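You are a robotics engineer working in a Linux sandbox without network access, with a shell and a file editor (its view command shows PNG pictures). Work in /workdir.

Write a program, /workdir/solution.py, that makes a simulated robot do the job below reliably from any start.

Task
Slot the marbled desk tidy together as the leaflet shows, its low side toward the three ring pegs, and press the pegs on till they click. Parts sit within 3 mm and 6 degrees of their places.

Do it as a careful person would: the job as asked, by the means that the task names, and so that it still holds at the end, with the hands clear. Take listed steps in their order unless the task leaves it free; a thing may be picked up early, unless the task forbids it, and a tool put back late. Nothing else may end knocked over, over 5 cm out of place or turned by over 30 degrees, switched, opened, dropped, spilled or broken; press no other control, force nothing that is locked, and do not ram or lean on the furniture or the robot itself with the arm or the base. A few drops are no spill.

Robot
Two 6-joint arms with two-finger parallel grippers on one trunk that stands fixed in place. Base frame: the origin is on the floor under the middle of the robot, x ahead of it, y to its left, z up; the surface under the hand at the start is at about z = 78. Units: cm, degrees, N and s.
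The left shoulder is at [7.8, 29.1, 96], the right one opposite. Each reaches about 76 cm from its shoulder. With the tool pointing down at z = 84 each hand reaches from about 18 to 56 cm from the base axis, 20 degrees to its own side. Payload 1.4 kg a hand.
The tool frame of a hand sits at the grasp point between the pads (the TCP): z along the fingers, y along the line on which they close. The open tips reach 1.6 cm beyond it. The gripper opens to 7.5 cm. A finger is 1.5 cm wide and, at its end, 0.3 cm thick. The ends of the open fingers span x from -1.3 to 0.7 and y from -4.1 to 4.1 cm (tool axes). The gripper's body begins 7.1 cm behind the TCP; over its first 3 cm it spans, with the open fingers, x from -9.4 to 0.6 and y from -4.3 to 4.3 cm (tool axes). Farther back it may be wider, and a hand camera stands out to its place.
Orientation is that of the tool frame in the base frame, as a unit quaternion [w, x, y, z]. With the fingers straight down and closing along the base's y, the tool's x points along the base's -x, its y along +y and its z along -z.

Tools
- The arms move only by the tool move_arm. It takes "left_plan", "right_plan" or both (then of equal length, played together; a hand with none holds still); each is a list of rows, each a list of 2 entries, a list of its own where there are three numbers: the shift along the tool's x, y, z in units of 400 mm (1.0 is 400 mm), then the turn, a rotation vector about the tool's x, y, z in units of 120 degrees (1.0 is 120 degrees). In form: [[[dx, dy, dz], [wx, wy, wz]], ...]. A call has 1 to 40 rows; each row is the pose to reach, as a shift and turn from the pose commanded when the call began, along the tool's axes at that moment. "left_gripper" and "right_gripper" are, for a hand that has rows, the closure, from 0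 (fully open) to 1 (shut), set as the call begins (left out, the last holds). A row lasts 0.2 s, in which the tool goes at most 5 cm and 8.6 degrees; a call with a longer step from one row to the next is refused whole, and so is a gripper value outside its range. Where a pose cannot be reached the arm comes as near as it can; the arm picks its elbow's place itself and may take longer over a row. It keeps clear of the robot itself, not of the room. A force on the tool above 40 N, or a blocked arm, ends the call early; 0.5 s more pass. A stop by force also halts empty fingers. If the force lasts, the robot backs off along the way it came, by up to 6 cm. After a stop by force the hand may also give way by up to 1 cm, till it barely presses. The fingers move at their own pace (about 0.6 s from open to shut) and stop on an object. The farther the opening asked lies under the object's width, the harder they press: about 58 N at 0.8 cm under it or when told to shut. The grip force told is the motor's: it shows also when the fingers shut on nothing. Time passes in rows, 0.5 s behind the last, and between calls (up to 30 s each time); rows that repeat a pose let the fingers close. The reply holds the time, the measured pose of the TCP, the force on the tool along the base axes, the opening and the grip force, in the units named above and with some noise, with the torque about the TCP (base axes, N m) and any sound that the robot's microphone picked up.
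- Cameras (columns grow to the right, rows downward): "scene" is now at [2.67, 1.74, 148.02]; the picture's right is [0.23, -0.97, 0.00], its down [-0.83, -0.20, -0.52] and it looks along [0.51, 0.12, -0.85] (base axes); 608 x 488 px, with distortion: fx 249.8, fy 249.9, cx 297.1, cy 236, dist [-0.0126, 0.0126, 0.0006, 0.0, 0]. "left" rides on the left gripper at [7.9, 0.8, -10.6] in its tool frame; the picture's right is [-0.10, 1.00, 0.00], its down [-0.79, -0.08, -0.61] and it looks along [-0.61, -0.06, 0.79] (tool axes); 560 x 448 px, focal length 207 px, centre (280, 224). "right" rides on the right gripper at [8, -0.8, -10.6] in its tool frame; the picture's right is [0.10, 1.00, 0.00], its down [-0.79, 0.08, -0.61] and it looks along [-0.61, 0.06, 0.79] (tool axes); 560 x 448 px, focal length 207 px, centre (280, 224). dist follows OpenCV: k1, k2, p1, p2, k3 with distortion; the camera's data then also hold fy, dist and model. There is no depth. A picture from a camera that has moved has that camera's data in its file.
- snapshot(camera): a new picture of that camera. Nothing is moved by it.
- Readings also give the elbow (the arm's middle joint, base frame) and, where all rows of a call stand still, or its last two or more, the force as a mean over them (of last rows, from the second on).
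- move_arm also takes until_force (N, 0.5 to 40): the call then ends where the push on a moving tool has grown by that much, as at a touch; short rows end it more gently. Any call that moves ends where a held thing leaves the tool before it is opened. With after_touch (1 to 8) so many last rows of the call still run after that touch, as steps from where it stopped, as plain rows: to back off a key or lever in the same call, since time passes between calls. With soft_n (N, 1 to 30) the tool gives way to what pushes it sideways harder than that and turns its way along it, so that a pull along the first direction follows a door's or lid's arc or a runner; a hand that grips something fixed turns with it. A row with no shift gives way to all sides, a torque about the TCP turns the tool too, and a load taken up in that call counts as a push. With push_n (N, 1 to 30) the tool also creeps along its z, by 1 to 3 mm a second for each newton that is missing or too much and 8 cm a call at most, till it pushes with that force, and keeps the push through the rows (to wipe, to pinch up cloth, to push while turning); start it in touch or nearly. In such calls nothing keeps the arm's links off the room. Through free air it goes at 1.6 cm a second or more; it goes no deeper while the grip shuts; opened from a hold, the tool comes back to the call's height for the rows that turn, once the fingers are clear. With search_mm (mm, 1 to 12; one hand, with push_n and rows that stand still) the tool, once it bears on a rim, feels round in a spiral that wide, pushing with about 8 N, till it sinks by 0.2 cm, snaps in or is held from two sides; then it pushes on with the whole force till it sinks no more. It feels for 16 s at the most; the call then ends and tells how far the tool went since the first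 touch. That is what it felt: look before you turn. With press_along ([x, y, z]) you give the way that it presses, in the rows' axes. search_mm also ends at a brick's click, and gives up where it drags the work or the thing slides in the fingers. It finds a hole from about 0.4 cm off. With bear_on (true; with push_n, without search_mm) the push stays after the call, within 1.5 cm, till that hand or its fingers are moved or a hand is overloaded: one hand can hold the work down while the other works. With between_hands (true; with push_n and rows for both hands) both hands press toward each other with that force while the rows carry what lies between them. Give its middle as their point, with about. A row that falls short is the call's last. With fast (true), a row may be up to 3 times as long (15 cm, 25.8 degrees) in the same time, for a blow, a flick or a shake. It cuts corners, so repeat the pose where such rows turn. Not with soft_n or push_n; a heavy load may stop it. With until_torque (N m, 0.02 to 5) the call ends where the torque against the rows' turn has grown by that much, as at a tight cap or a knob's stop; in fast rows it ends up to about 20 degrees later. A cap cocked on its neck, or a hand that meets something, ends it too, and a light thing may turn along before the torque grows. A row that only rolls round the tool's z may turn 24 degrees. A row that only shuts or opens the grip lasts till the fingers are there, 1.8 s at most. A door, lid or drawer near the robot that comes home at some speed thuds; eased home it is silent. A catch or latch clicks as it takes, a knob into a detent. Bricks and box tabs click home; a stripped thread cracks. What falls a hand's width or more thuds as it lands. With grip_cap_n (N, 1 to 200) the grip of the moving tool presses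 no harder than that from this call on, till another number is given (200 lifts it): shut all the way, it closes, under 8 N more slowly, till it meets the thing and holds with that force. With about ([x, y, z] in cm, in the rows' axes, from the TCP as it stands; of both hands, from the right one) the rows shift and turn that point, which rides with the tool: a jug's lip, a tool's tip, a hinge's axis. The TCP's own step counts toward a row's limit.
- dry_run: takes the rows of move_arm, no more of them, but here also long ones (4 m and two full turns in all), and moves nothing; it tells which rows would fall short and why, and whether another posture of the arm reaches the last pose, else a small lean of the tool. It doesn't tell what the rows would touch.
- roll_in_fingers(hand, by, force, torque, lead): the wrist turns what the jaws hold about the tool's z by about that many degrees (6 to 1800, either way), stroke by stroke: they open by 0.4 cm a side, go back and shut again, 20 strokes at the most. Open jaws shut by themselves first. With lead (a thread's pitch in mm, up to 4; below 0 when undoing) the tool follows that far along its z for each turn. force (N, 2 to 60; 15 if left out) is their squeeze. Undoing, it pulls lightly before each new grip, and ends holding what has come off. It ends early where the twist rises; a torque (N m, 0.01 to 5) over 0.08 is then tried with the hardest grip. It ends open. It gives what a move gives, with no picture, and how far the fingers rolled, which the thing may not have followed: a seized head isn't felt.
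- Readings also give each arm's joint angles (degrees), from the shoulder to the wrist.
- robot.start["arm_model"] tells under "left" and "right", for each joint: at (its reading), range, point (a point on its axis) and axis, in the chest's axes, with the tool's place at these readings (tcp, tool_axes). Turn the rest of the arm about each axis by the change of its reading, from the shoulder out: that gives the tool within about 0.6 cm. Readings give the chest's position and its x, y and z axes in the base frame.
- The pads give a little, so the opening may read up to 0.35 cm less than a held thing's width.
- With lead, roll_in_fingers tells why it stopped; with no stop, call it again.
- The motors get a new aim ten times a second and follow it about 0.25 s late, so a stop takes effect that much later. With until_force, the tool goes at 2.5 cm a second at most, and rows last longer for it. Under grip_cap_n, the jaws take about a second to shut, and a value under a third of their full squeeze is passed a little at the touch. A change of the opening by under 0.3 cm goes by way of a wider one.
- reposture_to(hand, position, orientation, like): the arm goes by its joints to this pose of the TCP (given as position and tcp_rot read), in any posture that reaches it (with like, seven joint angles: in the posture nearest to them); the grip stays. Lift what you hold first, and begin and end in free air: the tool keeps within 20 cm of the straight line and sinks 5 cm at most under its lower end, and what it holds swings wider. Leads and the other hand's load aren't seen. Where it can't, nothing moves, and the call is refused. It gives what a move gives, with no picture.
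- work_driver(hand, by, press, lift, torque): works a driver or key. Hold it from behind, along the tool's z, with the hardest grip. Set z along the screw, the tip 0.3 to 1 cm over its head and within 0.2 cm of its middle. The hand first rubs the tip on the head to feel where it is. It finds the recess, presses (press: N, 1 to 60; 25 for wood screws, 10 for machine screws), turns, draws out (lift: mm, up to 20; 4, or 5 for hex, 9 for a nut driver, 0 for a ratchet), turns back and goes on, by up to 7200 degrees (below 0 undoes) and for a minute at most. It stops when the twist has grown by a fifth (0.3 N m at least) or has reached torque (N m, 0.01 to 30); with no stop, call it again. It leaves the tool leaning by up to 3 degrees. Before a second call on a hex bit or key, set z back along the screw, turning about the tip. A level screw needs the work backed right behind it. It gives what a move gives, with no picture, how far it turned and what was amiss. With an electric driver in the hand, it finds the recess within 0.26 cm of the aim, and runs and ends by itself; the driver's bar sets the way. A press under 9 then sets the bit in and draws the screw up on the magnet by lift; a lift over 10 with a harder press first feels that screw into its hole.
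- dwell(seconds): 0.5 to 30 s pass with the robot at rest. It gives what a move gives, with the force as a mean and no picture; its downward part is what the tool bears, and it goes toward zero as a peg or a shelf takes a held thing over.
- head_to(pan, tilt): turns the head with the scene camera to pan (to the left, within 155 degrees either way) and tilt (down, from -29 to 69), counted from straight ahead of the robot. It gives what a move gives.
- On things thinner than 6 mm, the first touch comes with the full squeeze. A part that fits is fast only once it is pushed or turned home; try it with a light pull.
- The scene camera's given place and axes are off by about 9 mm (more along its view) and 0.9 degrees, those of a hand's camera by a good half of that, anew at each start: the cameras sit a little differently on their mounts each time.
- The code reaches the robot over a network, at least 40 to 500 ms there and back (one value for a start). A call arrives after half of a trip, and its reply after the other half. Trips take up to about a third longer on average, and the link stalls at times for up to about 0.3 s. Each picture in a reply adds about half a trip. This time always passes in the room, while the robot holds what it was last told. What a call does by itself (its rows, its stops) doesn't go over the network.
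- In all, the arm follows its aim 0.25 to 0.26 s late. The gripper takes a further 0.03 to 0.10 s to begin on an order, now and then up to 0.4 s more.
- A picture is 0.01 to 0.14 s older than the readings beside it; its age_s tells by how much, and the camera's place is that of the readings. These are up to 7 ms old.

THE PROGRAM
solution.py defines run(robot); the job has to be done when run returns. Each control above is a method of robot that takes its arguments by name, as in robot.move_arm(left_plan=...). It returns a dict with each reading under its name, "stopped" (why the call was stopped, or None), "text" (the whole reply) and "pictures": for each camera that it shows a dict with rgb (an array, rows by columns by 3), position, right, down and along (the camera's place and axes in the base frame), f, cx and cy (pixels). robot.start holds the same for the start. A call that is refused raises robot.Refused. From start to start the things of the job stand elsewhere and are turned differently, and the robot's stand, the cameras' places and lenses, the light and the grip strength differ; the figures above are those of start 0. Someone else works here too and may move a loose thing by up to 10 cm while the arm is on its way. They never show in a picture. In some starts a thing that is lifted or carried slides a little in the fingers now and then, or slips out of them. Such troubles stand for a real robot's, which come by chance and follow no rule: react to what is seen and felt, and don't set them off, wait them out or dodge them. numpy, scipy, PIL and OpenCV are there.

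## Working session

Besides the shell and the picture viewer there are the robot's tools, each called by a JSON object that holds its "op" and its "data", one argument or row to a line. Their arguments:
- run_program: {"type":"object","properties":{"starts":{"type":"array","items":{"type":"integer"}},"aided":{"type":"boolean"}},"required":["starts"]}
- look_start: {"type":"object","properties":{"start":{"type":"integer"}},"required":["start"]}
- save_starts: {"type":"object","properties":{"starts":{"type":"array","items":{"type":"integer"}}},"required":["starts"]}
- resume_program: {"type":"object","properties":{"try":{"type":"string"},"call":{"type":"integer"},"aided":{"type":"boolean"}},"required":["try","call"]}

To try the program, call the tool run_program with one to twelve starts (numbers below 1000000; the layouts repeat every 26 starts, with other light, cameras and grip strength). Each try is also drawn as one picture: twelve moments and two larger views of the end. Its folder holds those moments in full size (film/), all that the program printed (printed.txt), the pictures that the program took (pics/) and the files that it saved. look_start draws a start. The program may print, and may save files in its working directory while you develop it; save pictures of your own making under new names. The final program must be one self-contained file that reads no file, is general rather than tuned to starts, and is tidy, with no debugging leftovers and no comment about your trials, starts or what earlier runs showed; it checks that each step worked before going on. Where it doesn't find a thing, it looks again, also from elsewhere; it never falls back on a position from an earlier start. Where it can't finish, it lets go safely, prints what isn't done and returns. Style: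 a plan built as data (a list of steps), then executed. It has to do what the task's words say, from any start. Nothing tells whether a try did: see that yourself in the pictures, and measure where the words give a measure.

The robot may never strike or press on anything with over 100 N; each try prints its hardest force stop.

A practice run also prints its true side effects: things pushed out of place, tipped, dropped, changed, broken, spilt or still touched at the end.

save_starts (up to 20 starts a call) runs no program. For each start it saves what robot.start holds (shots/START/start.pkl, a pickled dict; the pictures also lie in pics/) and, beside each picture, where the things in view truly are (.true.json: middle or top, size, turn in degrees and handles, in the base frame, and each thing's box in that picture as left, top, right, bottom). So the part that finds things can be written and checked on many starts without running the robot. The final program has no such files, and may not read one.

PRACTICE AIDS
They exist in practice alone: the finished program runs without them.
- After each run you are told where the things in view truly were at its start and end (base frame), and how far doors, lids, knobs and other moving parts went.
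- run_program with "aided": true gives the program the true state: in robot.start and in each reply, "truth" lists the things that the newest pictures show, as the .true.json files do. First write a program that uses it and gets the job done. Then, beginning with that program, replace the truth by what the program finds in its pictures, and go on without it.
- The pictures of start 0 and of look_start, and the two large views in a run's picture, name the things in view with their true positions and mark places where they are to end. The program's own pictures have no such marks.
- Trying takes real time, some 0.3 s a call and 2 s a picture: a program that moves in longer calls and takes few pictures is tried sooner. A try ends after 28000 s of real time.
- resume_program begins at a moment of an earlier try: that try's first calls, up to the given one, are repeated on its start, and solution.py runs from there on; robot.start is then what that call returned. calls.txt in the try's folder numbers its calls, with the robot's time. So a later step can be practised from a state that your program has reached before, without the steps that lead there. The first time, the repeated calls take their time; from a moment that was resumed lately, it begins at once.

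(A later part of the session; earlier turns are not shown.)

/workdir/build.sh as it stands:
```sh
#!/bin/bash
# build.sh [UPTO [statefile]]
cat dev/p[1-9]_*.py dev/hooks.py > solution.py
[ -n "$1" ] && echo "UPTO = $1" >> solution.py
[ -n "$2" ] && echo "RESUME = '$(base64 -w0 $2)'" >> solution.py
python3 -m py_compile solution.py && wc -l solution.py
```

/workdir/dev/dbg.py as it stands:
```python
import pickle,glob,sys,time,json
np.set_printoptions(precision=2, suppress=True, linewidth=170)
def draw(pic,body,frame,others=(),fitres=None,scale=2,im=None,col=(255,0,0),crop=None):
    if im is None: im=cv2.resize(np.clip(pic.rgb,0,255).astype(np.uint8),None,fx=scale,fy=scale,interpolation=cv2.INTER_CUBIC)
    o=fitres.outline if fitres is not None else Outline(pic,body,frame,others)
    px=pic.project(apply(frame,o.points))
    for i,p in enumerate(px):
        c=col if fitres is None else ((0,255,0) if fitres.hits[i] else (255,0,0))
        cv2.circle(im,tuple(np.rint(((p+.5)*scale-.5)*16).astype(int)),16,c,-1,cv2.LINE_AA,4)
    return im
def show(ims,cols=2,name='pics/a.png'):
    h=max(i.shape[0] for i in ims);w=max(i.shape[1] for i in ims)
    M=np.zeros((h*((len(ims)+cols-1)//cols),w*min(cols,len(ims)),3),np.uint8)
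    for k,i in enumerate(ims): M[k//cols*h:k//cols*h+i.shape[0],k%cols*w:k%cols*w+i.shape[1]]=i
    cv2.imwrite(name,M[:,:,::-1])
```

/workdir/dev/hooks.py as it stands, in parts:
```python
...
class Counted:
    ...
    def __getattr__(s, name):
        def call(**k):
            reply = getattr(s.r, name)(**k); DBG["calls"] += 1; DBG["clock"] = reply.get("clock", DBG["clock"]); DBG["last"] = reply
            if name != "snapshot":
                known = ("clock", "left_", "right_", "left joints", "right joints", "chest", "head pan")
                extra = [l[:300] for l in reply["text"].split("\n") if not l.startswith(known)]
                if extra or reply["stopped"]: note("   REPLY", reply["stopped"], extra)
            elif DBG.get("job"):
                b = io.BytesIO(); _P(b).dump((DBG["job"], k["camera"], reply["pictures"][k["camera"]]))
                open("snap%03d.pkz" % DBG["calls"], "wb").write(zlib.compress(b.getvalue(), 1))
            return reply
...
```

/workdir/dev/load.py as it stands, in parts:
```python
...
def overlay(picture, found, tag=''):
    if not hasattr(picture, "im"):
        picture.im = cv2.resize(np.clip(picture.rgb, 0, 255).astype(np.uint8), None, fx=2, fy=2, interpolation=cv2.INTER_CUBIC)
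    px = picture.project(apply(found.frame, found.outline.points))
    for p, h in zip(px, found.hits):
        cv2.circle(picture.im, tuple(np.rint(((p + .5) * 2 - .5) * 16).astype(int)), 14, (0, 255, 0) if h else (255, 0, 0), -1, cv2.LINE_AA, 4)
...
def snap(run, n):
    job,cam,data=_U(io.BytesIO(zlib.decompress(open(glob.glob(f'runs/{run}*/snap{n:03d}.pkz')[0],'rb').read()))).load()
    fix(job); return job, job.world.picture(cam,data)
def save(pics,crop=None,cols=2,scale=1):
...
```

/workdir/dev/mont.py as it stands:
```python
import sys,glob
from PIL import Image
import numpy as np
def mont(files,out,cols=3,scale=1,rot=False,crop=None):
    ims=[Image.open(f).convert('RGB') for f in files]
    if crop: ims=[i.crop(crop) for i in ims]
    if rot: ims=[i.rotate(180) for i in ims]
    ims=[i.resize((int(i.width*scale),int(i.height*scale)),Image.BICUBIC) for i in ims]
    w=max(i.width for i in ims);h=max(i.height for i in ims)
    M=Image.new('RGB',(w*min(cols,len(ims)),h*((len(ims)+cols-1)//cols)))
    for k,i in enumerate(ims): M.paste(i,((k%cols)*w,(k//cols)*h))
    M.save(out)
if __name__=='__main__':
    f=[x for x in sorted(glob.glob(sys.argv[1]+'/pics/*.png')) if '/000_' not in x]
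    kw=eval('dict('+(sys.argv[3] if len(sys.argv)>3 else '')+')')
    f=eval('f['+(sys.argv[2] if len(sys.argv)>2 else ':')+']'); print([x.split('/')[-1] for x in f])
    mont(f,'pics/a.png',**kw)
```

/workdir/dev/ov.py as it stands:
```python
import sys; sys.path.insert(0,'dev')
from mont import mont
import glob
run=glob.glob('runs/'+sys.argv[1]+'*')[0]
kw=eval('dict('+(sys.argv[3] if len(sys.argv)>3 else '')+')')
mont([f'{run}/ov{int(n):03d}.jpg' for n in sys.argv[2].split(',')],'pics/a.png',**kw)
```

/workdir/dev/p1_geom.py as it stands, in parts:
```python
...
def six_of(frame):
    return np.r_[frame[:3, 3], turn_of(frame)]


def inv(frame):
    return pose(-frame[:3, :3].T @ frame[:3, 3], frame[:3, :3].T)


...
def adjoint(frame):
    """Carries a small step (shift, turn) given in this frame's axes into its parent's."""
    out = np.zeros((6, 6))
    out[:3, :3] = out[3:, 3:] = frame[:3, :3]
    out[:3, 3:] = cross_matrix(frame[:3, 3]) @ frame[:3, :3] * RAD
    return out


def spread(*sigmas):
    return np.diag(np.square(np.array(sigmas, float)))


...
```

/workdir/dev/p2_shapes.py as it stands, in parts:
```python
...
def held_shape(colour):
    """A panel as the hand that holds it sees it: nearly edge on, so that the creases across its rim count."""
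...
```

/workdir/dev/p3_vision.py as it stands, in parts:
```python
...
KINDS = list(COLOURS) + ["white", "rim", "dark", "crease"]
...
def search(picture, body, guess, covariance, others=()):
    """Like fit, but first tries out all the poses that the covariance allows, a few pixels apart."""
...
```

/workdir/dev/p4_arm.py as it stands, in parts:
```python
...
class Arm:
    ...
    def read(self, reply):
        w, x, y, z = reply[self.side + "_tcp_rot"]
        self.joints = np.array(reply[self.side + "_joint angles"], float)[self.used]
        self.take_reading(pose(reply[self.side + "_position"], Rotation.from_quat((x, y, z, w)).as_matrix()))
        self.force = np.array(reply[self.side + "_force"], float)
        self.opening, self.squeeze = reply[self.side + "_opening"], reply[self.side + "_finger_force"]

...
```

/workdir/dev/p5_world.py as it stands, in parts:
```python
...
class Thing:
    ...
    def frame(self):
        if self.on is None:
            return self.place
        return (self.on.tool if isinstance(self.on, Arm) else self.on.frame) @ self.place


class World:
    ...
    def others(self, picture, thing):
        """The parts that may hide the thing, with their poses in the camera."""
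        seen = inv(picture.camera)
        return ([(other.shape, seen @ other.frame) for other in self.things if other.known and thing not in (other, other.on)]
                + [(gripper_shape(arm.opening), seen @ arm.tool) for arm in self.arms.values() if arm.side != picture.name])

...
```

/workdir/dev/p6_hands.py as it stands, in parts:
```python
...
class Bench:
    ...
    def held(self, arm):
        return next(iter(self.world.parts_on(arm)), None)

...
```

```bash
cd /workdir
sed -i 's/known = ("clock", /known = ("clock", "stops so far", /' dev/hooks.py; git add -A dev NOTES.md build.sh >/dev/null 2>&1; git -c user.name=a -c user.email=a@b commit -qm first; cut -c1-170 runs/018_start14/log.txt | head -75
```

```text
  0    0 ===== 0 survey []
  2    2 choose scene rack [('0.71', 130), ('0.69', 126), ('0.71', 130), ('0.23', 57), ('0.72', 132), ('0.70', 127)] [ 41.25 -11.    78.9 ] 0.0
  3    2 see left rack 0.74 228 [-0.87 -1.26  0.06 -0.69  1.34 -2.73]
  3    2 choose left base [('0.90', 129), ('0.52', 109), ('0.90', 129), ('0.90', 129), ('0.61', 89), ('0.38', 60)] [42.26 21.65 79.5 ] 165.0
  3    2 ===== 1 fit_long ['blue', -135]
  3    2 turn -44.825868183004786 -44.825868183004786
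  5   12 see left base 0.97 355 [-0.15 -0.23 -0.06 -0.32  0.24  0.05]
  7   14 see left base 0.97 436 [-0.07  0.03 -0.02  0.07 -0.   -0.02]
  9   16 see left base 0.97 457 [-0.03  0.03 -0.05  0.01  0.03 -0.01]
 11   19 gripped 3.58 56.8 [0.4 0.4 0.8]
 12   19 see left base 0.97 427 [-0.01  0.07  0.06 -0.03  0.01 -0.13]
 13   24 turned 3.58 56.5 [ 7.8 -2.3  2.7]
 16   27 see left base 0.98 443 [ 0.05  0.03  0.09  0.2  -0.17 -2.05]
 16   27 hold [  0.2   0.    7.8   0.  155.    0. ]
 19   33 see left rack 0.76 490 [ 0.02  0.    0.1  -0.02 -0.23 -0.14]
 21   35 see left rack 0.74 484 [ 0.12  0.16 -0.   -0.01  0.02  0.2 ]
 23   37 see left rack 0.64 429 [ 0.05  0.03  0.   -0.03 -0.05  0.02]
 26   41 gripped 0.41 56.6 [-2.6  2.5 -1. ]
 27   41 see left rack 0.63 392 [-0.05 -0.03  0.04 -0.04  0.02 -0.05]
 31   47 see left base 1.00 291 [-0.15  0.02 -0.22  0.24  0.02  0.12]
 31   47 held blue panel 0.41 65 12 24 [ 0.2   0.03 -0.03 -0.14 -1.79 -0.47]
 33   50 see left base 0.99 362 [-0.13  0.06 -0.07  0.02 -0.05 -0.02]
 33   50 held blue panel 0.31 49 11 24 [ 0.18 -0.03 -0.03 -0.85 -1.46 -0.4 ]
 37   54 HOVER [-0.34  0.15  0.93  0.31  3.72  0.1 ]
 39   56 see left base 1.00 366 [ 0.36  0.08 -0.44  0.4  -0.3   0.14]
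 39   56 held blue panel 0.38 59 13 24 [-0.05 -0.1  -0.01 -0.77  0.34  0.09]
 39   56 CORNER [-0.32 -0.09  0.9  -0.13  4.    0.09] [-1.8  0.1 24.6]
 42   59 see left base 0.91 376 [-0.28 -0.14  0.29 -0.24  0.05  0.16]
 42   59 held blue panel 0.46 72 14 24 [ 0.01 -0.01 -0.01 -0.11 -0.12 -0.04]
 45   62 HOVER [-0.55 -0.04  0.87 -0.12  4.02  0.12]
 47   64 see left base 0.95 376 [ 0.45  0.26 -0.57  0.49 -0.32 -0.2 ]
 47   64 held blue panel 0.39 61 10 24 [-0.02 -0.04 -0.01 -0.33  0.09  0.03]
 47   64 CORNER [-0.49 -0.08  0.8  -0.1   4.39  0.37] [-1.9  1.4 27.1]
 50   67 see left base 0.89 366 [-0.41 -0.29  0.43 -0.41  0.11  0.3 ]
 50   67 held blue panel 0.41 64 9 24 [ 0.01 -0.01 -0.   -0.02 -0.06  0.02]
 53   71 HOVER [-0.57 -0.02  0.87 -0.03  3.85  0.03]
 55   72 see left base 0.88 368 [ 0.54  0.28 -0.6   0.54 -0.33 -0.29]
 55   72 held blue panel 0.40 62 9 24 [-0.   -0.03 -0.   -0.16  0.    0.  ]
 55   72 CORNER [-0.43 -0.12  0.77 -0.09  4.45  0.25] [-3.5  0.3 27.1]
 58   76 see left base 0.88 361 [-0.45 -0.29  0.48 -0.45  0.17  0.34]
 58   76 held blue panel 0.42 65 12 24 [-0.02  0.01 -0.01  0.02  0.19  0.07]
 59   77 HOVER [-0.5  -0.02  0.9  -0.2   4.08 -0.04]
 61   79 see left base 0.88 367 [ 0.44  0.27 -0.57  0.45 -0.31 -0.23]
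 61   79 held blue panel 0.41 64 8 24 [-0.04 -0.03 -0.   -0.2   0.25  0.1 ]
 61   79 CORNER [-0.45 -0.12  0.78 -0.34  4.34  0.15] [-1.3 -1.4 26.4]
 62   81 TROUBLE the blue panel does not go into its groove
 66   85 see left base 0.95 286 [-0.6  -0.3   0.24 -0.17  0.27  0.18]
 66   85 held blue panel 0.40 63 9 24 [-0.16  0.05  0.02  0.27  1.3   0.11]
 68   88 see left base 0.98 359 [-0.17  0.23  0.09 -0.12  0.2  -0.32]
 68   88 held blue panel 0.32 51 6 24 [-0.01 -0.   -0.01 -0.07  0.03  0.09]
 72   92 HOVER [-0.39  0.18  0.86  0.43  3.87 -0.04]
 74   94 see left base 0.97 356 [ 0.5   0.45 -0.76  0.69 -0.38 -0.32]
 74   94 held blue panel 0.39 61 7 24 [-0.01 -0.03 -0.01 -0.25 -0.02  0.04]
 74   94 CORNER [-0.2   0.31  1.2   0.71  3.81  0.48] [-3.2  2.3 37. ]
 77   97 see left base 0.99 360 [-0.28 -0.17  0.32 -0.23  0.05  0.23]
 77   97 held blue panel 0.36 57 11 24 [-0.01  0.03  0.    0.15  0.07  0.11]
 81  101 HOVER [-0.42  0.05  0.85  0.07  3.99 -0.07]
 82  103    REPLY stopped in row 4 (left hand): the force on the tool passed its limit at 46 N (the readings are from after the stop); the commanded pose is now the measu
 82  103 TROUBLE the left arm was stopped (stopped in row 4 (left hand): the force on the tool passed its limit at 46 N (the readings are from after the stop); the comman
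 83  104    REPLY None ['stops so far: 1, the hardest at 46 N']
 84  106    REPLY None ['stops so far: 1, the hardest at 46 N']
 85  106    REPLY None ['stops so far: 1, the hardest at 46 N']
 86  108    REPLY None ['stops so far: 1, the hardest at 46 N']
 87  108 see left base 0.90 302 [-0.19 -0.44  0.13 -0.3   0.25  0.22]
 87  108 held blue panel 0.39 61 11 24 [ 0.35  0.04 -0.03  0.4  -3.    0.14]
 88  110    REPLY None ['stops so far: 1, the hardest at 46 N']
 89  110 see left base 0.99 361 [-0.15  0.06  0.08 -0.15  0.09 -0.14]
 89  110 held blue panel 0.40 62 7 22 [ 0.06  0.04  0.    0.26 -0.45 -0.04]
 90  112    REPLY None ['stops so far: 1, the hardest at 46 N']
 91  112    REPLY None ['stops so far: 1, the hardest at 46 N']
 92  113    REPLY None ['stops so far: 1, the hardest at 46 N']
 93  114    REPLY None ['stops so far: 1, the hardest at 46 N']
 93  114 HOVER [-0.57  0.27  0.85  0.31  4.07  0.25]
 94  116    REPLY stopped in row 5 (left hand): the force on the tool passed its limit at 43 N (the readings are from after the stop); the commanded pose is now the measu
 94  116 TROUBLE the left arm was stopped (stopped in row 5 (left hand): the force on the tool passed its limit at 43 N (the readings are from after the stop); the commanbash: git: command not found
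```

```bash
cd /workdir && python3 dev/ov.py 018_start14 27,31,33,39 'cols=2,scale=0.8,crop=(160,60,960,760)'
```

```text
(no output)
```

View /workdir/pics/a.png

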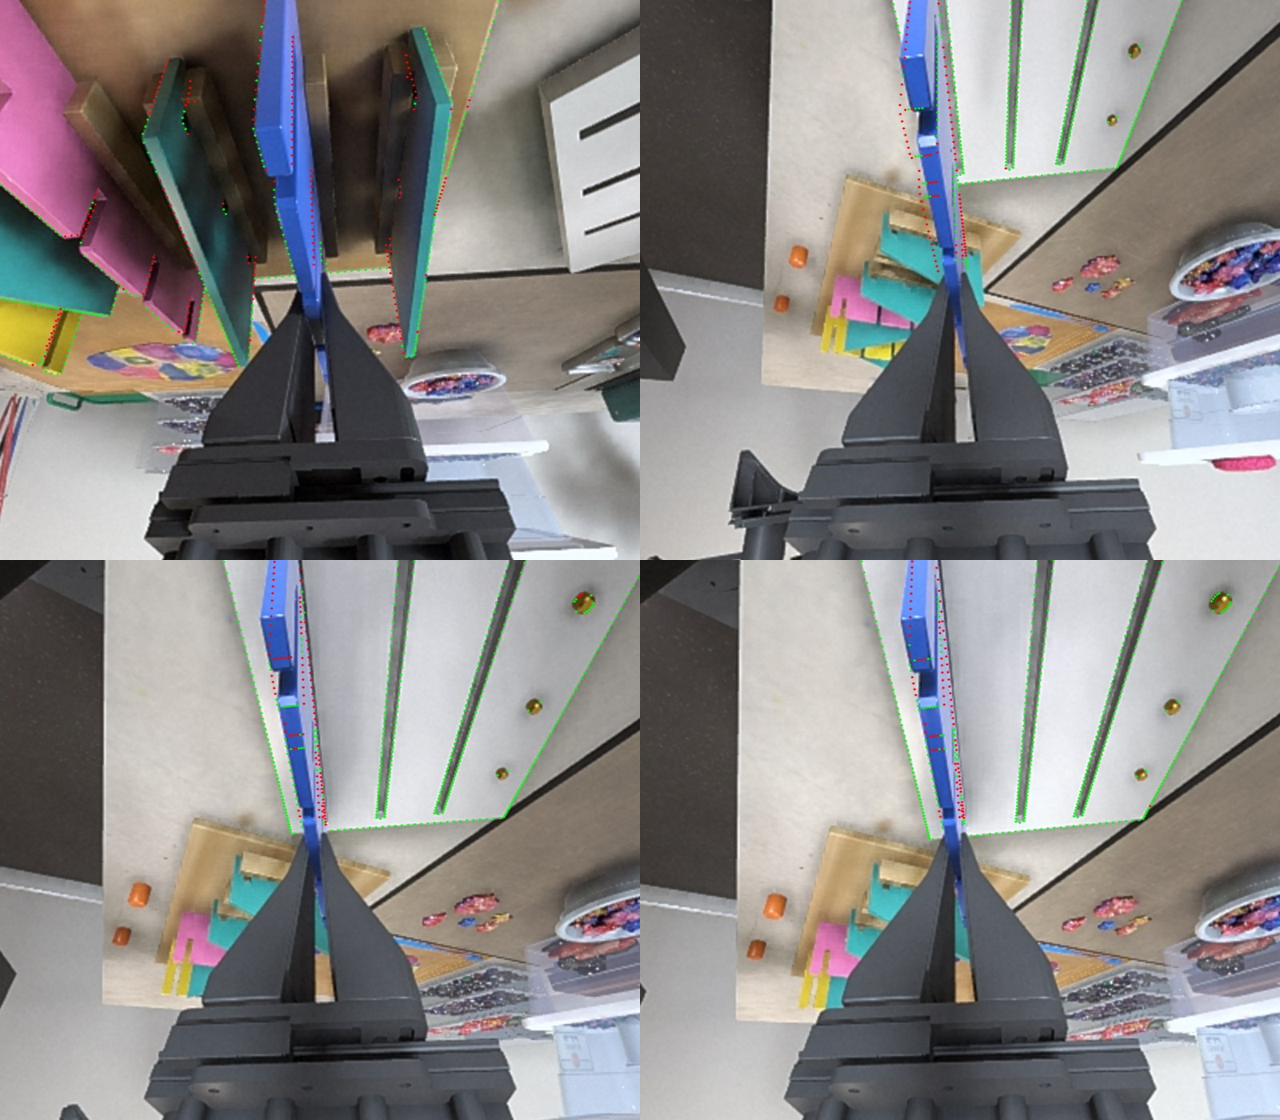

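```bash
cd /workdir && cat > dev/t15.py <<'EOF'
exec(open('dev/load.py').read())
run=sys.argv[1]; pics=[]
job0,_=snap(run,int(sys.argv[2].split(',')[0])); ref=job0.held(job0.left).place
for n in map(int,sys.argv[2].split(',')):
    job,pic=snap(run,n); arm=job.left; part=job.held(arm)
    about=adjoint(inv(ref)); t0=time.time()
    doubt=about@spread(0.4,0.03,0.4,0.3,4,0.3)@about.T
    found=search(pic,[(held_shape(part.colour),np.eye(4))],inv(arm.mount)@ref,doubt,job.world.others(pic,part))
    cr=found.outline.kind==KINDS.index('crease')
    print(n,'%.2f'%found.share,found.count,found.hits[cr].sum(),cr.sum(),six_of(arm.mount@found.frame@inv(ref)),'%.1fs'%(time.time()-t0), arm.mount[:3,3])
    overlay(pic,found); pics.append(pic)
save(pics,crop=(400,0,700,620),cols=4,scale=1.3)
EOF
python3 dev/t15.py 018_start14 31,33,39,66,68,87,89,108
```

```text
31 0.58 94 19 28 [ 0.57  0.05  0.73  0.36 -4.41  0.29] 0.2s [  7.92   1.02 -10.66]
33 0.62 96 13 25 [ 0.54  0.06  0.48  0.52 -4.96  0.38] 0.2s [  7.92   1.02 -10.66]
39 0.59 96 18 29 [ 0.55  0.06  0.3   0.74 -4.36  0.54] 0.2s [  7.92   1.02 -10.66]
66 0.61 100 16 29 [ 0.55  0.06  0.29  0.29 -4.27  0.43] 0.2s [  7.92   1.02 -10.66]
68 0.58 94 16 29 [ 0.56  0.06  0.29  0.24 -4.18  0.47] 0.2s [  7.92   1.02 -10.66]
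87 0.59 95 21 29 [ 0.53  0.06  0.29  0.15 -4.65  0.42] 0.2s [  7.92   1.02 -10.66]
89 0.56 90 14 29 [ 0.55  0.07  0.26  0.19 -4.83  0.49] 0.2s [  7.92   1.02 -10.66]Traceback (most recent call last):
  File "/workdir/dev/t15.py", line 5, in <module>
    job,pic=snap(run,n); arm=job.left; part=job.held(arm)
            ~~~~^^^^^^^
  File "<string>", line 26, in snap
IndexError: list index out of range
```

View /workdir/pics/a.png

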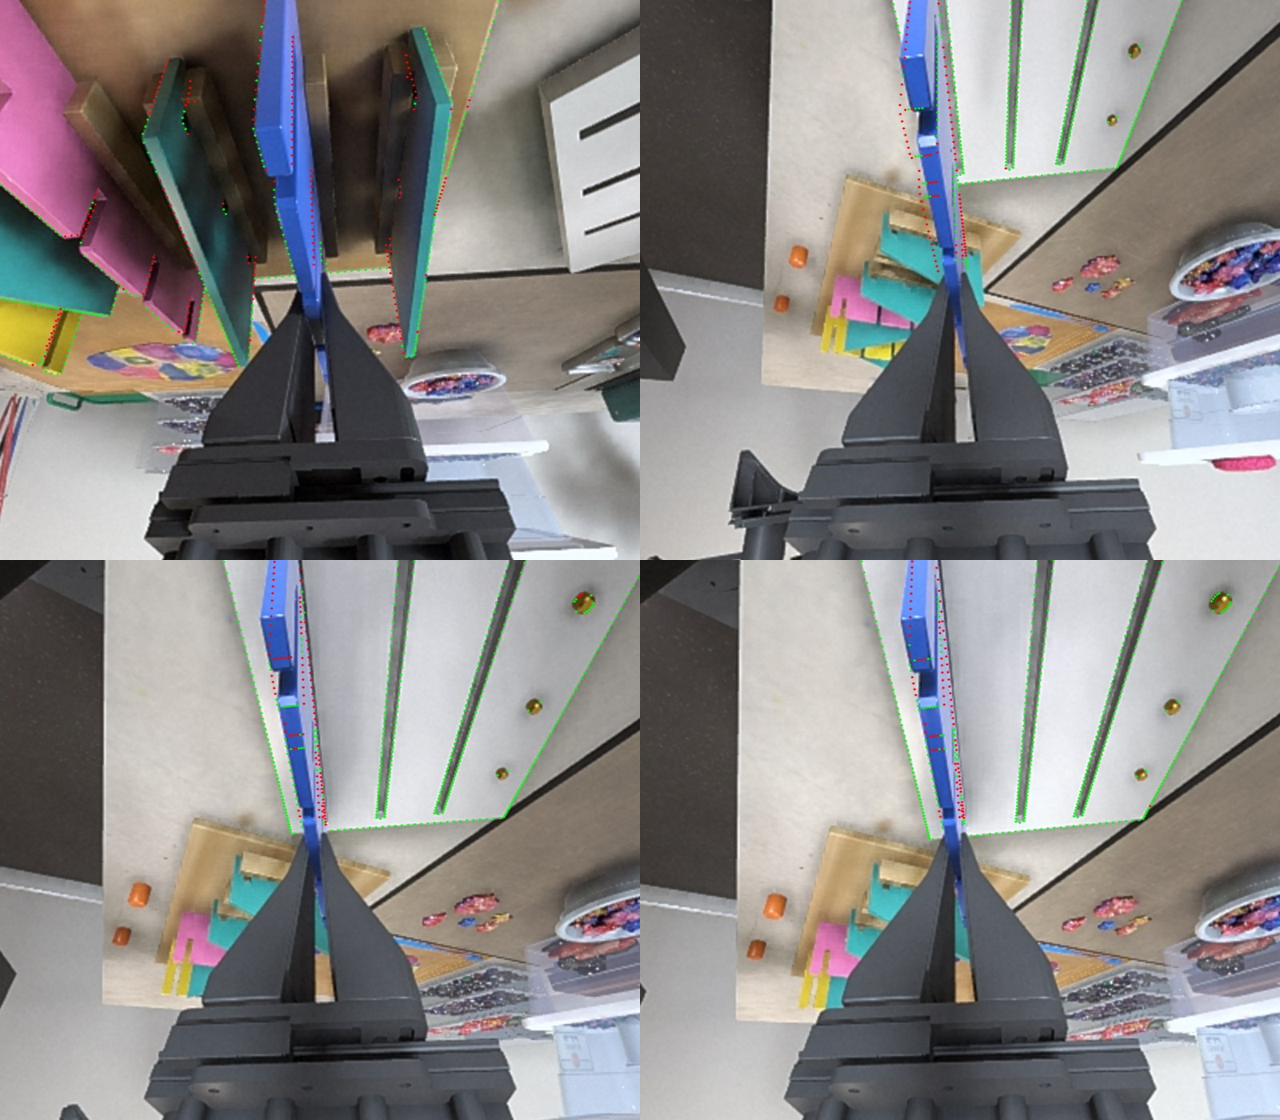

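```bash
cd /workdir && python3 dev/t15.py 018_start14 31,33,39,66 && sed -i 's/scale=1.3/scale=1.4/' dev/t15.py
```

```text
31 0.58 94 19 28 [ 0.57  0.05  0.73  0.36 -4.41  0.29] 0.2s [  7.92   1.02 -10.66]
33 0.62 96 13 25 [ 0.54  0.06  0.48  0.52 -4.96  0.38] 0.2s [  7.92   1.02 -10.66]
39 0.59 96 18 29 [ 0.55  0.06  0.3   0.74 -4.36  0.54] 0.2s [  7.92   1.02 -10.66]
66 0.61 100 16 29 [ 0.55  0.06  0.29  0.29 -4.27  0.43] 0.2s [  7.92   1.02 -10.66]
```

View /workdir/pics/a.png

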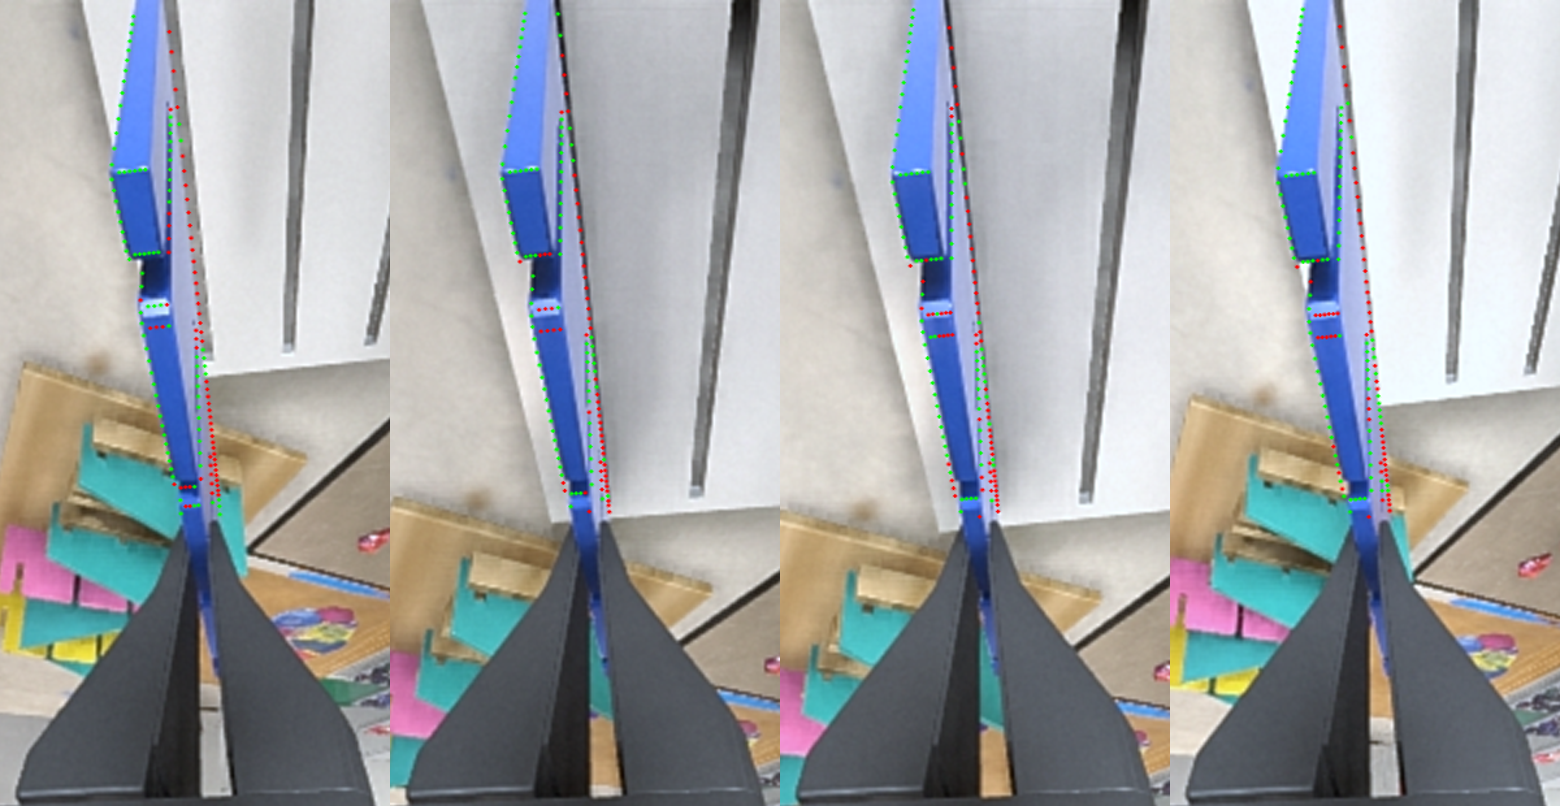

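```bash
cd /workdir && sed -n '/===== 4/,/===== 7/p' runs/018_start1/log.txt | grep -v "see left rack" | cut -c1-150 | head -90
```

```text
105  150 ===== 4 fit_cross [4, 2.2, -135]
105  150 hold [  -2.15    0.      5.53 -175.73    0.     38.96]
114  162 gripped 0.41 54.8 [ 4.2 -5.7  1.6]
119  170 see left base 0.71 276 [ 0.11 -0.15 -0.08 -0.51 -0.48 -0.07]
119  170 held teal panel 0.87 104 12 12 [-0.05 -0.   -0.   -0.13  0.36  0.38]
122  173 see left base 0.68 287 [-0.02  0.05 -0.    0.   -0.12 -0.08]
122  173 held teal panel 0.91 108 12 12 [-0.   -0.    0.    0.05  0.02  0.07]
124  176 see left base 0.68 310 [ 0.06 -0.04 -0.02 -0.02 -0.04  0.07]
124  176 held teal panel 0.90 94 12 12 [ 0.    0.   -0.    0.08 -0.01  0.09]
124  176 down 5.0 [ 0.07  0.    4.98  0.12  0.06 -0.1 ] [-4.1  0.4  0.6]
126  179 see left base 0.74 357 [ 0.06 -0.06  0.01 -0.01 -0.    0.06]
126  179 held teal panel 0.93 78 12 12 [-0.   -0.03 -0.   -0.19 -0.01  0.31]
126  179 down 2.8 [-0.02 -0.01  2.72 -0.16  0.11  0.04] [ 0.6 -0.6  0.8]
128  182 see left base 0.74 360 [-0.06  0.08  0.   -0.01 -0.01 -0.11]
128  182 held teal panel 1.00 73 12 12 [-0.    0.   -0.   -0.01 -0.01 -0.04]
128  182 down 1.5 [-0.03 -0.04  1.49 -0.26  0.1   0.02] [-0.5 -0.4  1.5]
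130  184 see left base 0.71 333 [ 0.08 -0.08 -0.03  0.05 -0.08 -0.01]
130  184 held teal panel 0.95 69 12 12 [ 0.    0.    0.   -0.05 -0.05 -0.02]
130  184 down -0.15 [-0.02 -0.04  0.05 -0.23  0.05  0.07] [ 0.8 -1.   8.8]
134  190 see left base 0.77 381 [-0.09  0.03  0.02 -0.13 -0.06 -0.14]
134  190 INSPECT teal panel 0.96 52 [-0.04 -0.02  0.03  0.05  0.52 -0.16]
134  190 ===== 5 fit_cross [0, -2.2, -25]
134  190 turn 112.20953199005396 112.20953199005396
136  196 see left base 0.71 304 [-0.09  0.06  0.    0.13  0.27 -0.06]
138  198 see left base 0.68 331 [-0.1   0.13 -0.04  0.12  0.05 -0.07]
140  200 see left base 0.69 384 [-0.05  0.05  0.   -0.06  0.   -0.06]
142  202 gripped 0.42 55.2 [0.7 0.3 0. ]
143  202 see left base 0.67 349 [ 0.05 -0.03  0.03 -0.02 -0.    0.09]
145  211 turned 0.42 55.1 [ 3.6 -0.6 -0.4]
148  213 see left base 0.65 338 [ 0.04  0.03 -0.05 -0.51  0.61 -0.87]
148  213 hold [ -2.45   0.     5.22   0.   155.     0.  ]
157  225 gripped 0.41 55.3 [-2.9  1.4  0.7]
162  231 see left base 0.63 257 [ 0.17  0.04 -0.07  0.15 -0.17 -0.69]
162  231 held teal panel 0.86 49 8 8 [-0.25  0.01 -0.1  -0.02  2.27  0.21]
165  234 see left base 0.68 308 [-0.03 -0.03 -0.02  0.06 -0.14 -0.1 ]
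165  234 held teal panel 0.82 47 8 8 [-0.02  0.   -0.    0.06  0.13  0.04]
168  238 see left base 0.53 254 [ 0.08  0.1  -0.07  0.34 -0.01  0.19]
168  238 held teal panel 0.68 38 8 8 [-0.01  0.   -0.    0.05  0.1   0.03]
168  238 down 5.0 [ 0.18  0.17  5.5  -0.06 -0.29 -0.39] [0.1 1.1 8. ]
169  240 TROUBLE the teal panel sticks on its way down
172  242 see left base 0.67 290 [ 0.05  0.02  0.02 -0.04 -0.03 -0.21]
172  242 held teal panel 0.84 49 8 8 [-0.01  0.01 -0.    0.05  0.07  0.  ]
175  244 see left base 0.65 289 [ 0.07  0.01 -0.   -0.07 -0.03 -0.17]
175  244 held teal panel 0.84 49 8 8 [-0.    0.01  0.    0.04  0.03  0.13]
177  248 see left base 0.69 330 [-0.04  0.01 -0.01  0.07 -0.05 -0.05]
177  248 held teal panel 0.69 38 8 8 [-0.01 -0.01 -0.   -0.02  0.04 -0.03]
177  248 down 5.0 [ 0.02  0.02  5.11 -0.01  0.4  -0.1 ] [0.2 0.7 0.6]
179  250 see left base 0.63 325 [ 0.05  0.03 -0.    0.02  0.01 -0.14]
179  250 held teal panel 0.81 39 8 8 [ 0.08 -0.02  0.04 -0.12 -0.69 -0.01]
179  250 down 2.8 [ 0.11 -0.05  2.81 -0.17 -0.93 -0.07] [-0.6 -0.3  1.2]
181  252 see left base 0.61 319 [ 0.06  0.05  0.03  0.06  0.05 -0.13]
181  252 held teal panel 1.00 43 8 8 [-0.06 -0.   -0.03 -0.04  0.48 -0.04]
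181  252 down 1.5 [-0.09 -0.03  1.46 -0.23  0.24 -0.04] [0.  0.2 1. ]
183  255 see left base 0.61 328 [-0.02 -0.01 -0.09  0.02  0.03  0.01]
183  255 held teal panel 0.95 37 8 8 [ 0.03 -0.02  0.02 -0.11 -0.26 -0.05]
183  255 down -0.15 [-0.02 -0.03  0.11 -0.33  0.03 -0.15] [ 0.   1.1 11.4]
187  260 see left base 0.69 332 [-0.11 -0.1   0.03 -0.04 -0.02  0.12]
187  260 INSPECT teal panel 0.98 49 [ 0.04  0.    0.02  0.16  0.06 -0.05]
187  260 ===== 6 fit_cross [2, 6.6, -25]
187  260 hold [ -2.45   0.     5.22   0.   155.     0.  ]
196  272 gripped 0.41 54.5 [-0.4 -0.2 -0.5]
201  278 see left base 0.75 349 [ 0.1   0.02  0.09 -0.04 -0.14  0.01]
201  278 held teal panel 0.85 45 8 8 [-0.09  0.   -0.02 -0.01  1.19  0.17]
204  280 see left base 0.77 385 [-0.04 -0.06 -0.02 -0.05 -0.03  0.07]
204  280 held teal panel 0.81 43 8 8 [-0.01  0.01  0.    0.08  0.18  0.05]
206  283 see left base 0.73 381 [-0.03  0.02 -0.    0.1  -0.01  0.1 ]
206  283 held teal panel 0.75 38 8 8 [-0.   -0.    0.    0.07  0.03  0.01]
206  283 down 5.0 [-0.13  0.04  5.   -0.    0.01 -0.01] [ 1.4 -0.7  2.1]
208  286 see left base 0.67 375 [ 0.09  0.08  0.02  0.16 -0.01 -0.05]
208  286 held teal panel 0.87 40 8 8 [ 0.08 -0.01  0.04  0.   -0.71  0.09]
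208  286 down 2.8 [ 0.06  0.02  2.96 -0.03 -0.65  0.01] [-0.3  1.   0.8]
210  288 see left base 0.64 366 [-0.01  0.05  0.01  0.08  0.14  0.05]
210  288 held teal panel 0.90 36 8 8 [-0.04  0.01 -0.03  0.01  0.26  0.01]
210  288 down 1.5 [ 0.07 -0.02  1.41 -0.22  0.51 -0.19] [-4.9 -0.5 -0.3]
212  290 see left base 0.58 332 [-0.11 -0.11 -0.04  0.03  0.02  0.21]
212  290 held teal panel 0.97 36 8 8 [ 0.02 -0.    0.01 -0.01 -0.15 -0.  ]
212  290 down -0.15 [ 0.05 -0.02  0.05  0.13 -0.41 -0.22] [ 1.1 -0.2  9.6]
216  295 see left base 0.71 394 [-0.01  0.    0.03 -0.   -0.03 -0.1 ]
216  295 INSPECT teal panel 0.98 49 [ 0.02 -0.   -0.   -0.04  0.08 -0.07]
216  295 ===== 7 fit_cross [6, -6.6, -25]
```

```bash
cd /workdir && ls dev runs && wc -l dev/p*.py dev/hooks.py && cat build.sh
```

```text
dev:
dbg.py
e1.py
e2.py
hooks.py
kin.pkl
lib0.py
load.py
mont.py
old_p6_skills.py
ov.py
p1_geom.py
p2_shapes.py
p3_vision.py
p4_arm.py
p5_world.py
p6_hands.py
p7_panels.py
p8_pegs.py
p9_plan.py
t1.py
t10.py
t11.py
t12.py
t13.py
t14.py
t15.py
t2.py
t3.py
t4.py
t5.py
t6.py
t7.py
t8.py
t9.py

runs:
003_start1
004_start0
005_start0
006_start0
007_start0
008_start0
008_start12
008_start18
009_start0
010_start0
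011_start0
012_start0
013_start0
014_start0
015_start0
016_start0
017_start0
018_start1
018_start14
018_start2
  105 dev/p1_geom.py
  186 dev/p2_shapes.py
  316 dev/p3_vision.py
  169 dev/p4_arm.py
  192 dev/p5_world.py
  141 dev/p6_hands.py
  263 dev/p7_panels.py
  233 dev/p8_pegs.py
   51 dev/p9_plan.py
   58 dev/hooks.py
 1714 total
#!/bin/bash
# build.sh [UPTO [statefile]]
cat dev/p[1-9]_*.py dev/hooks.py > solution.py
[ -n "$1" ] && echo "UPTO = $1" >> solution.py
[ -n "$2" ] && echo "RESUME = '$(base64 -w0 $2)'" >> solution.py
python3 -m py_compile solution.py && wc -l solution.py
```

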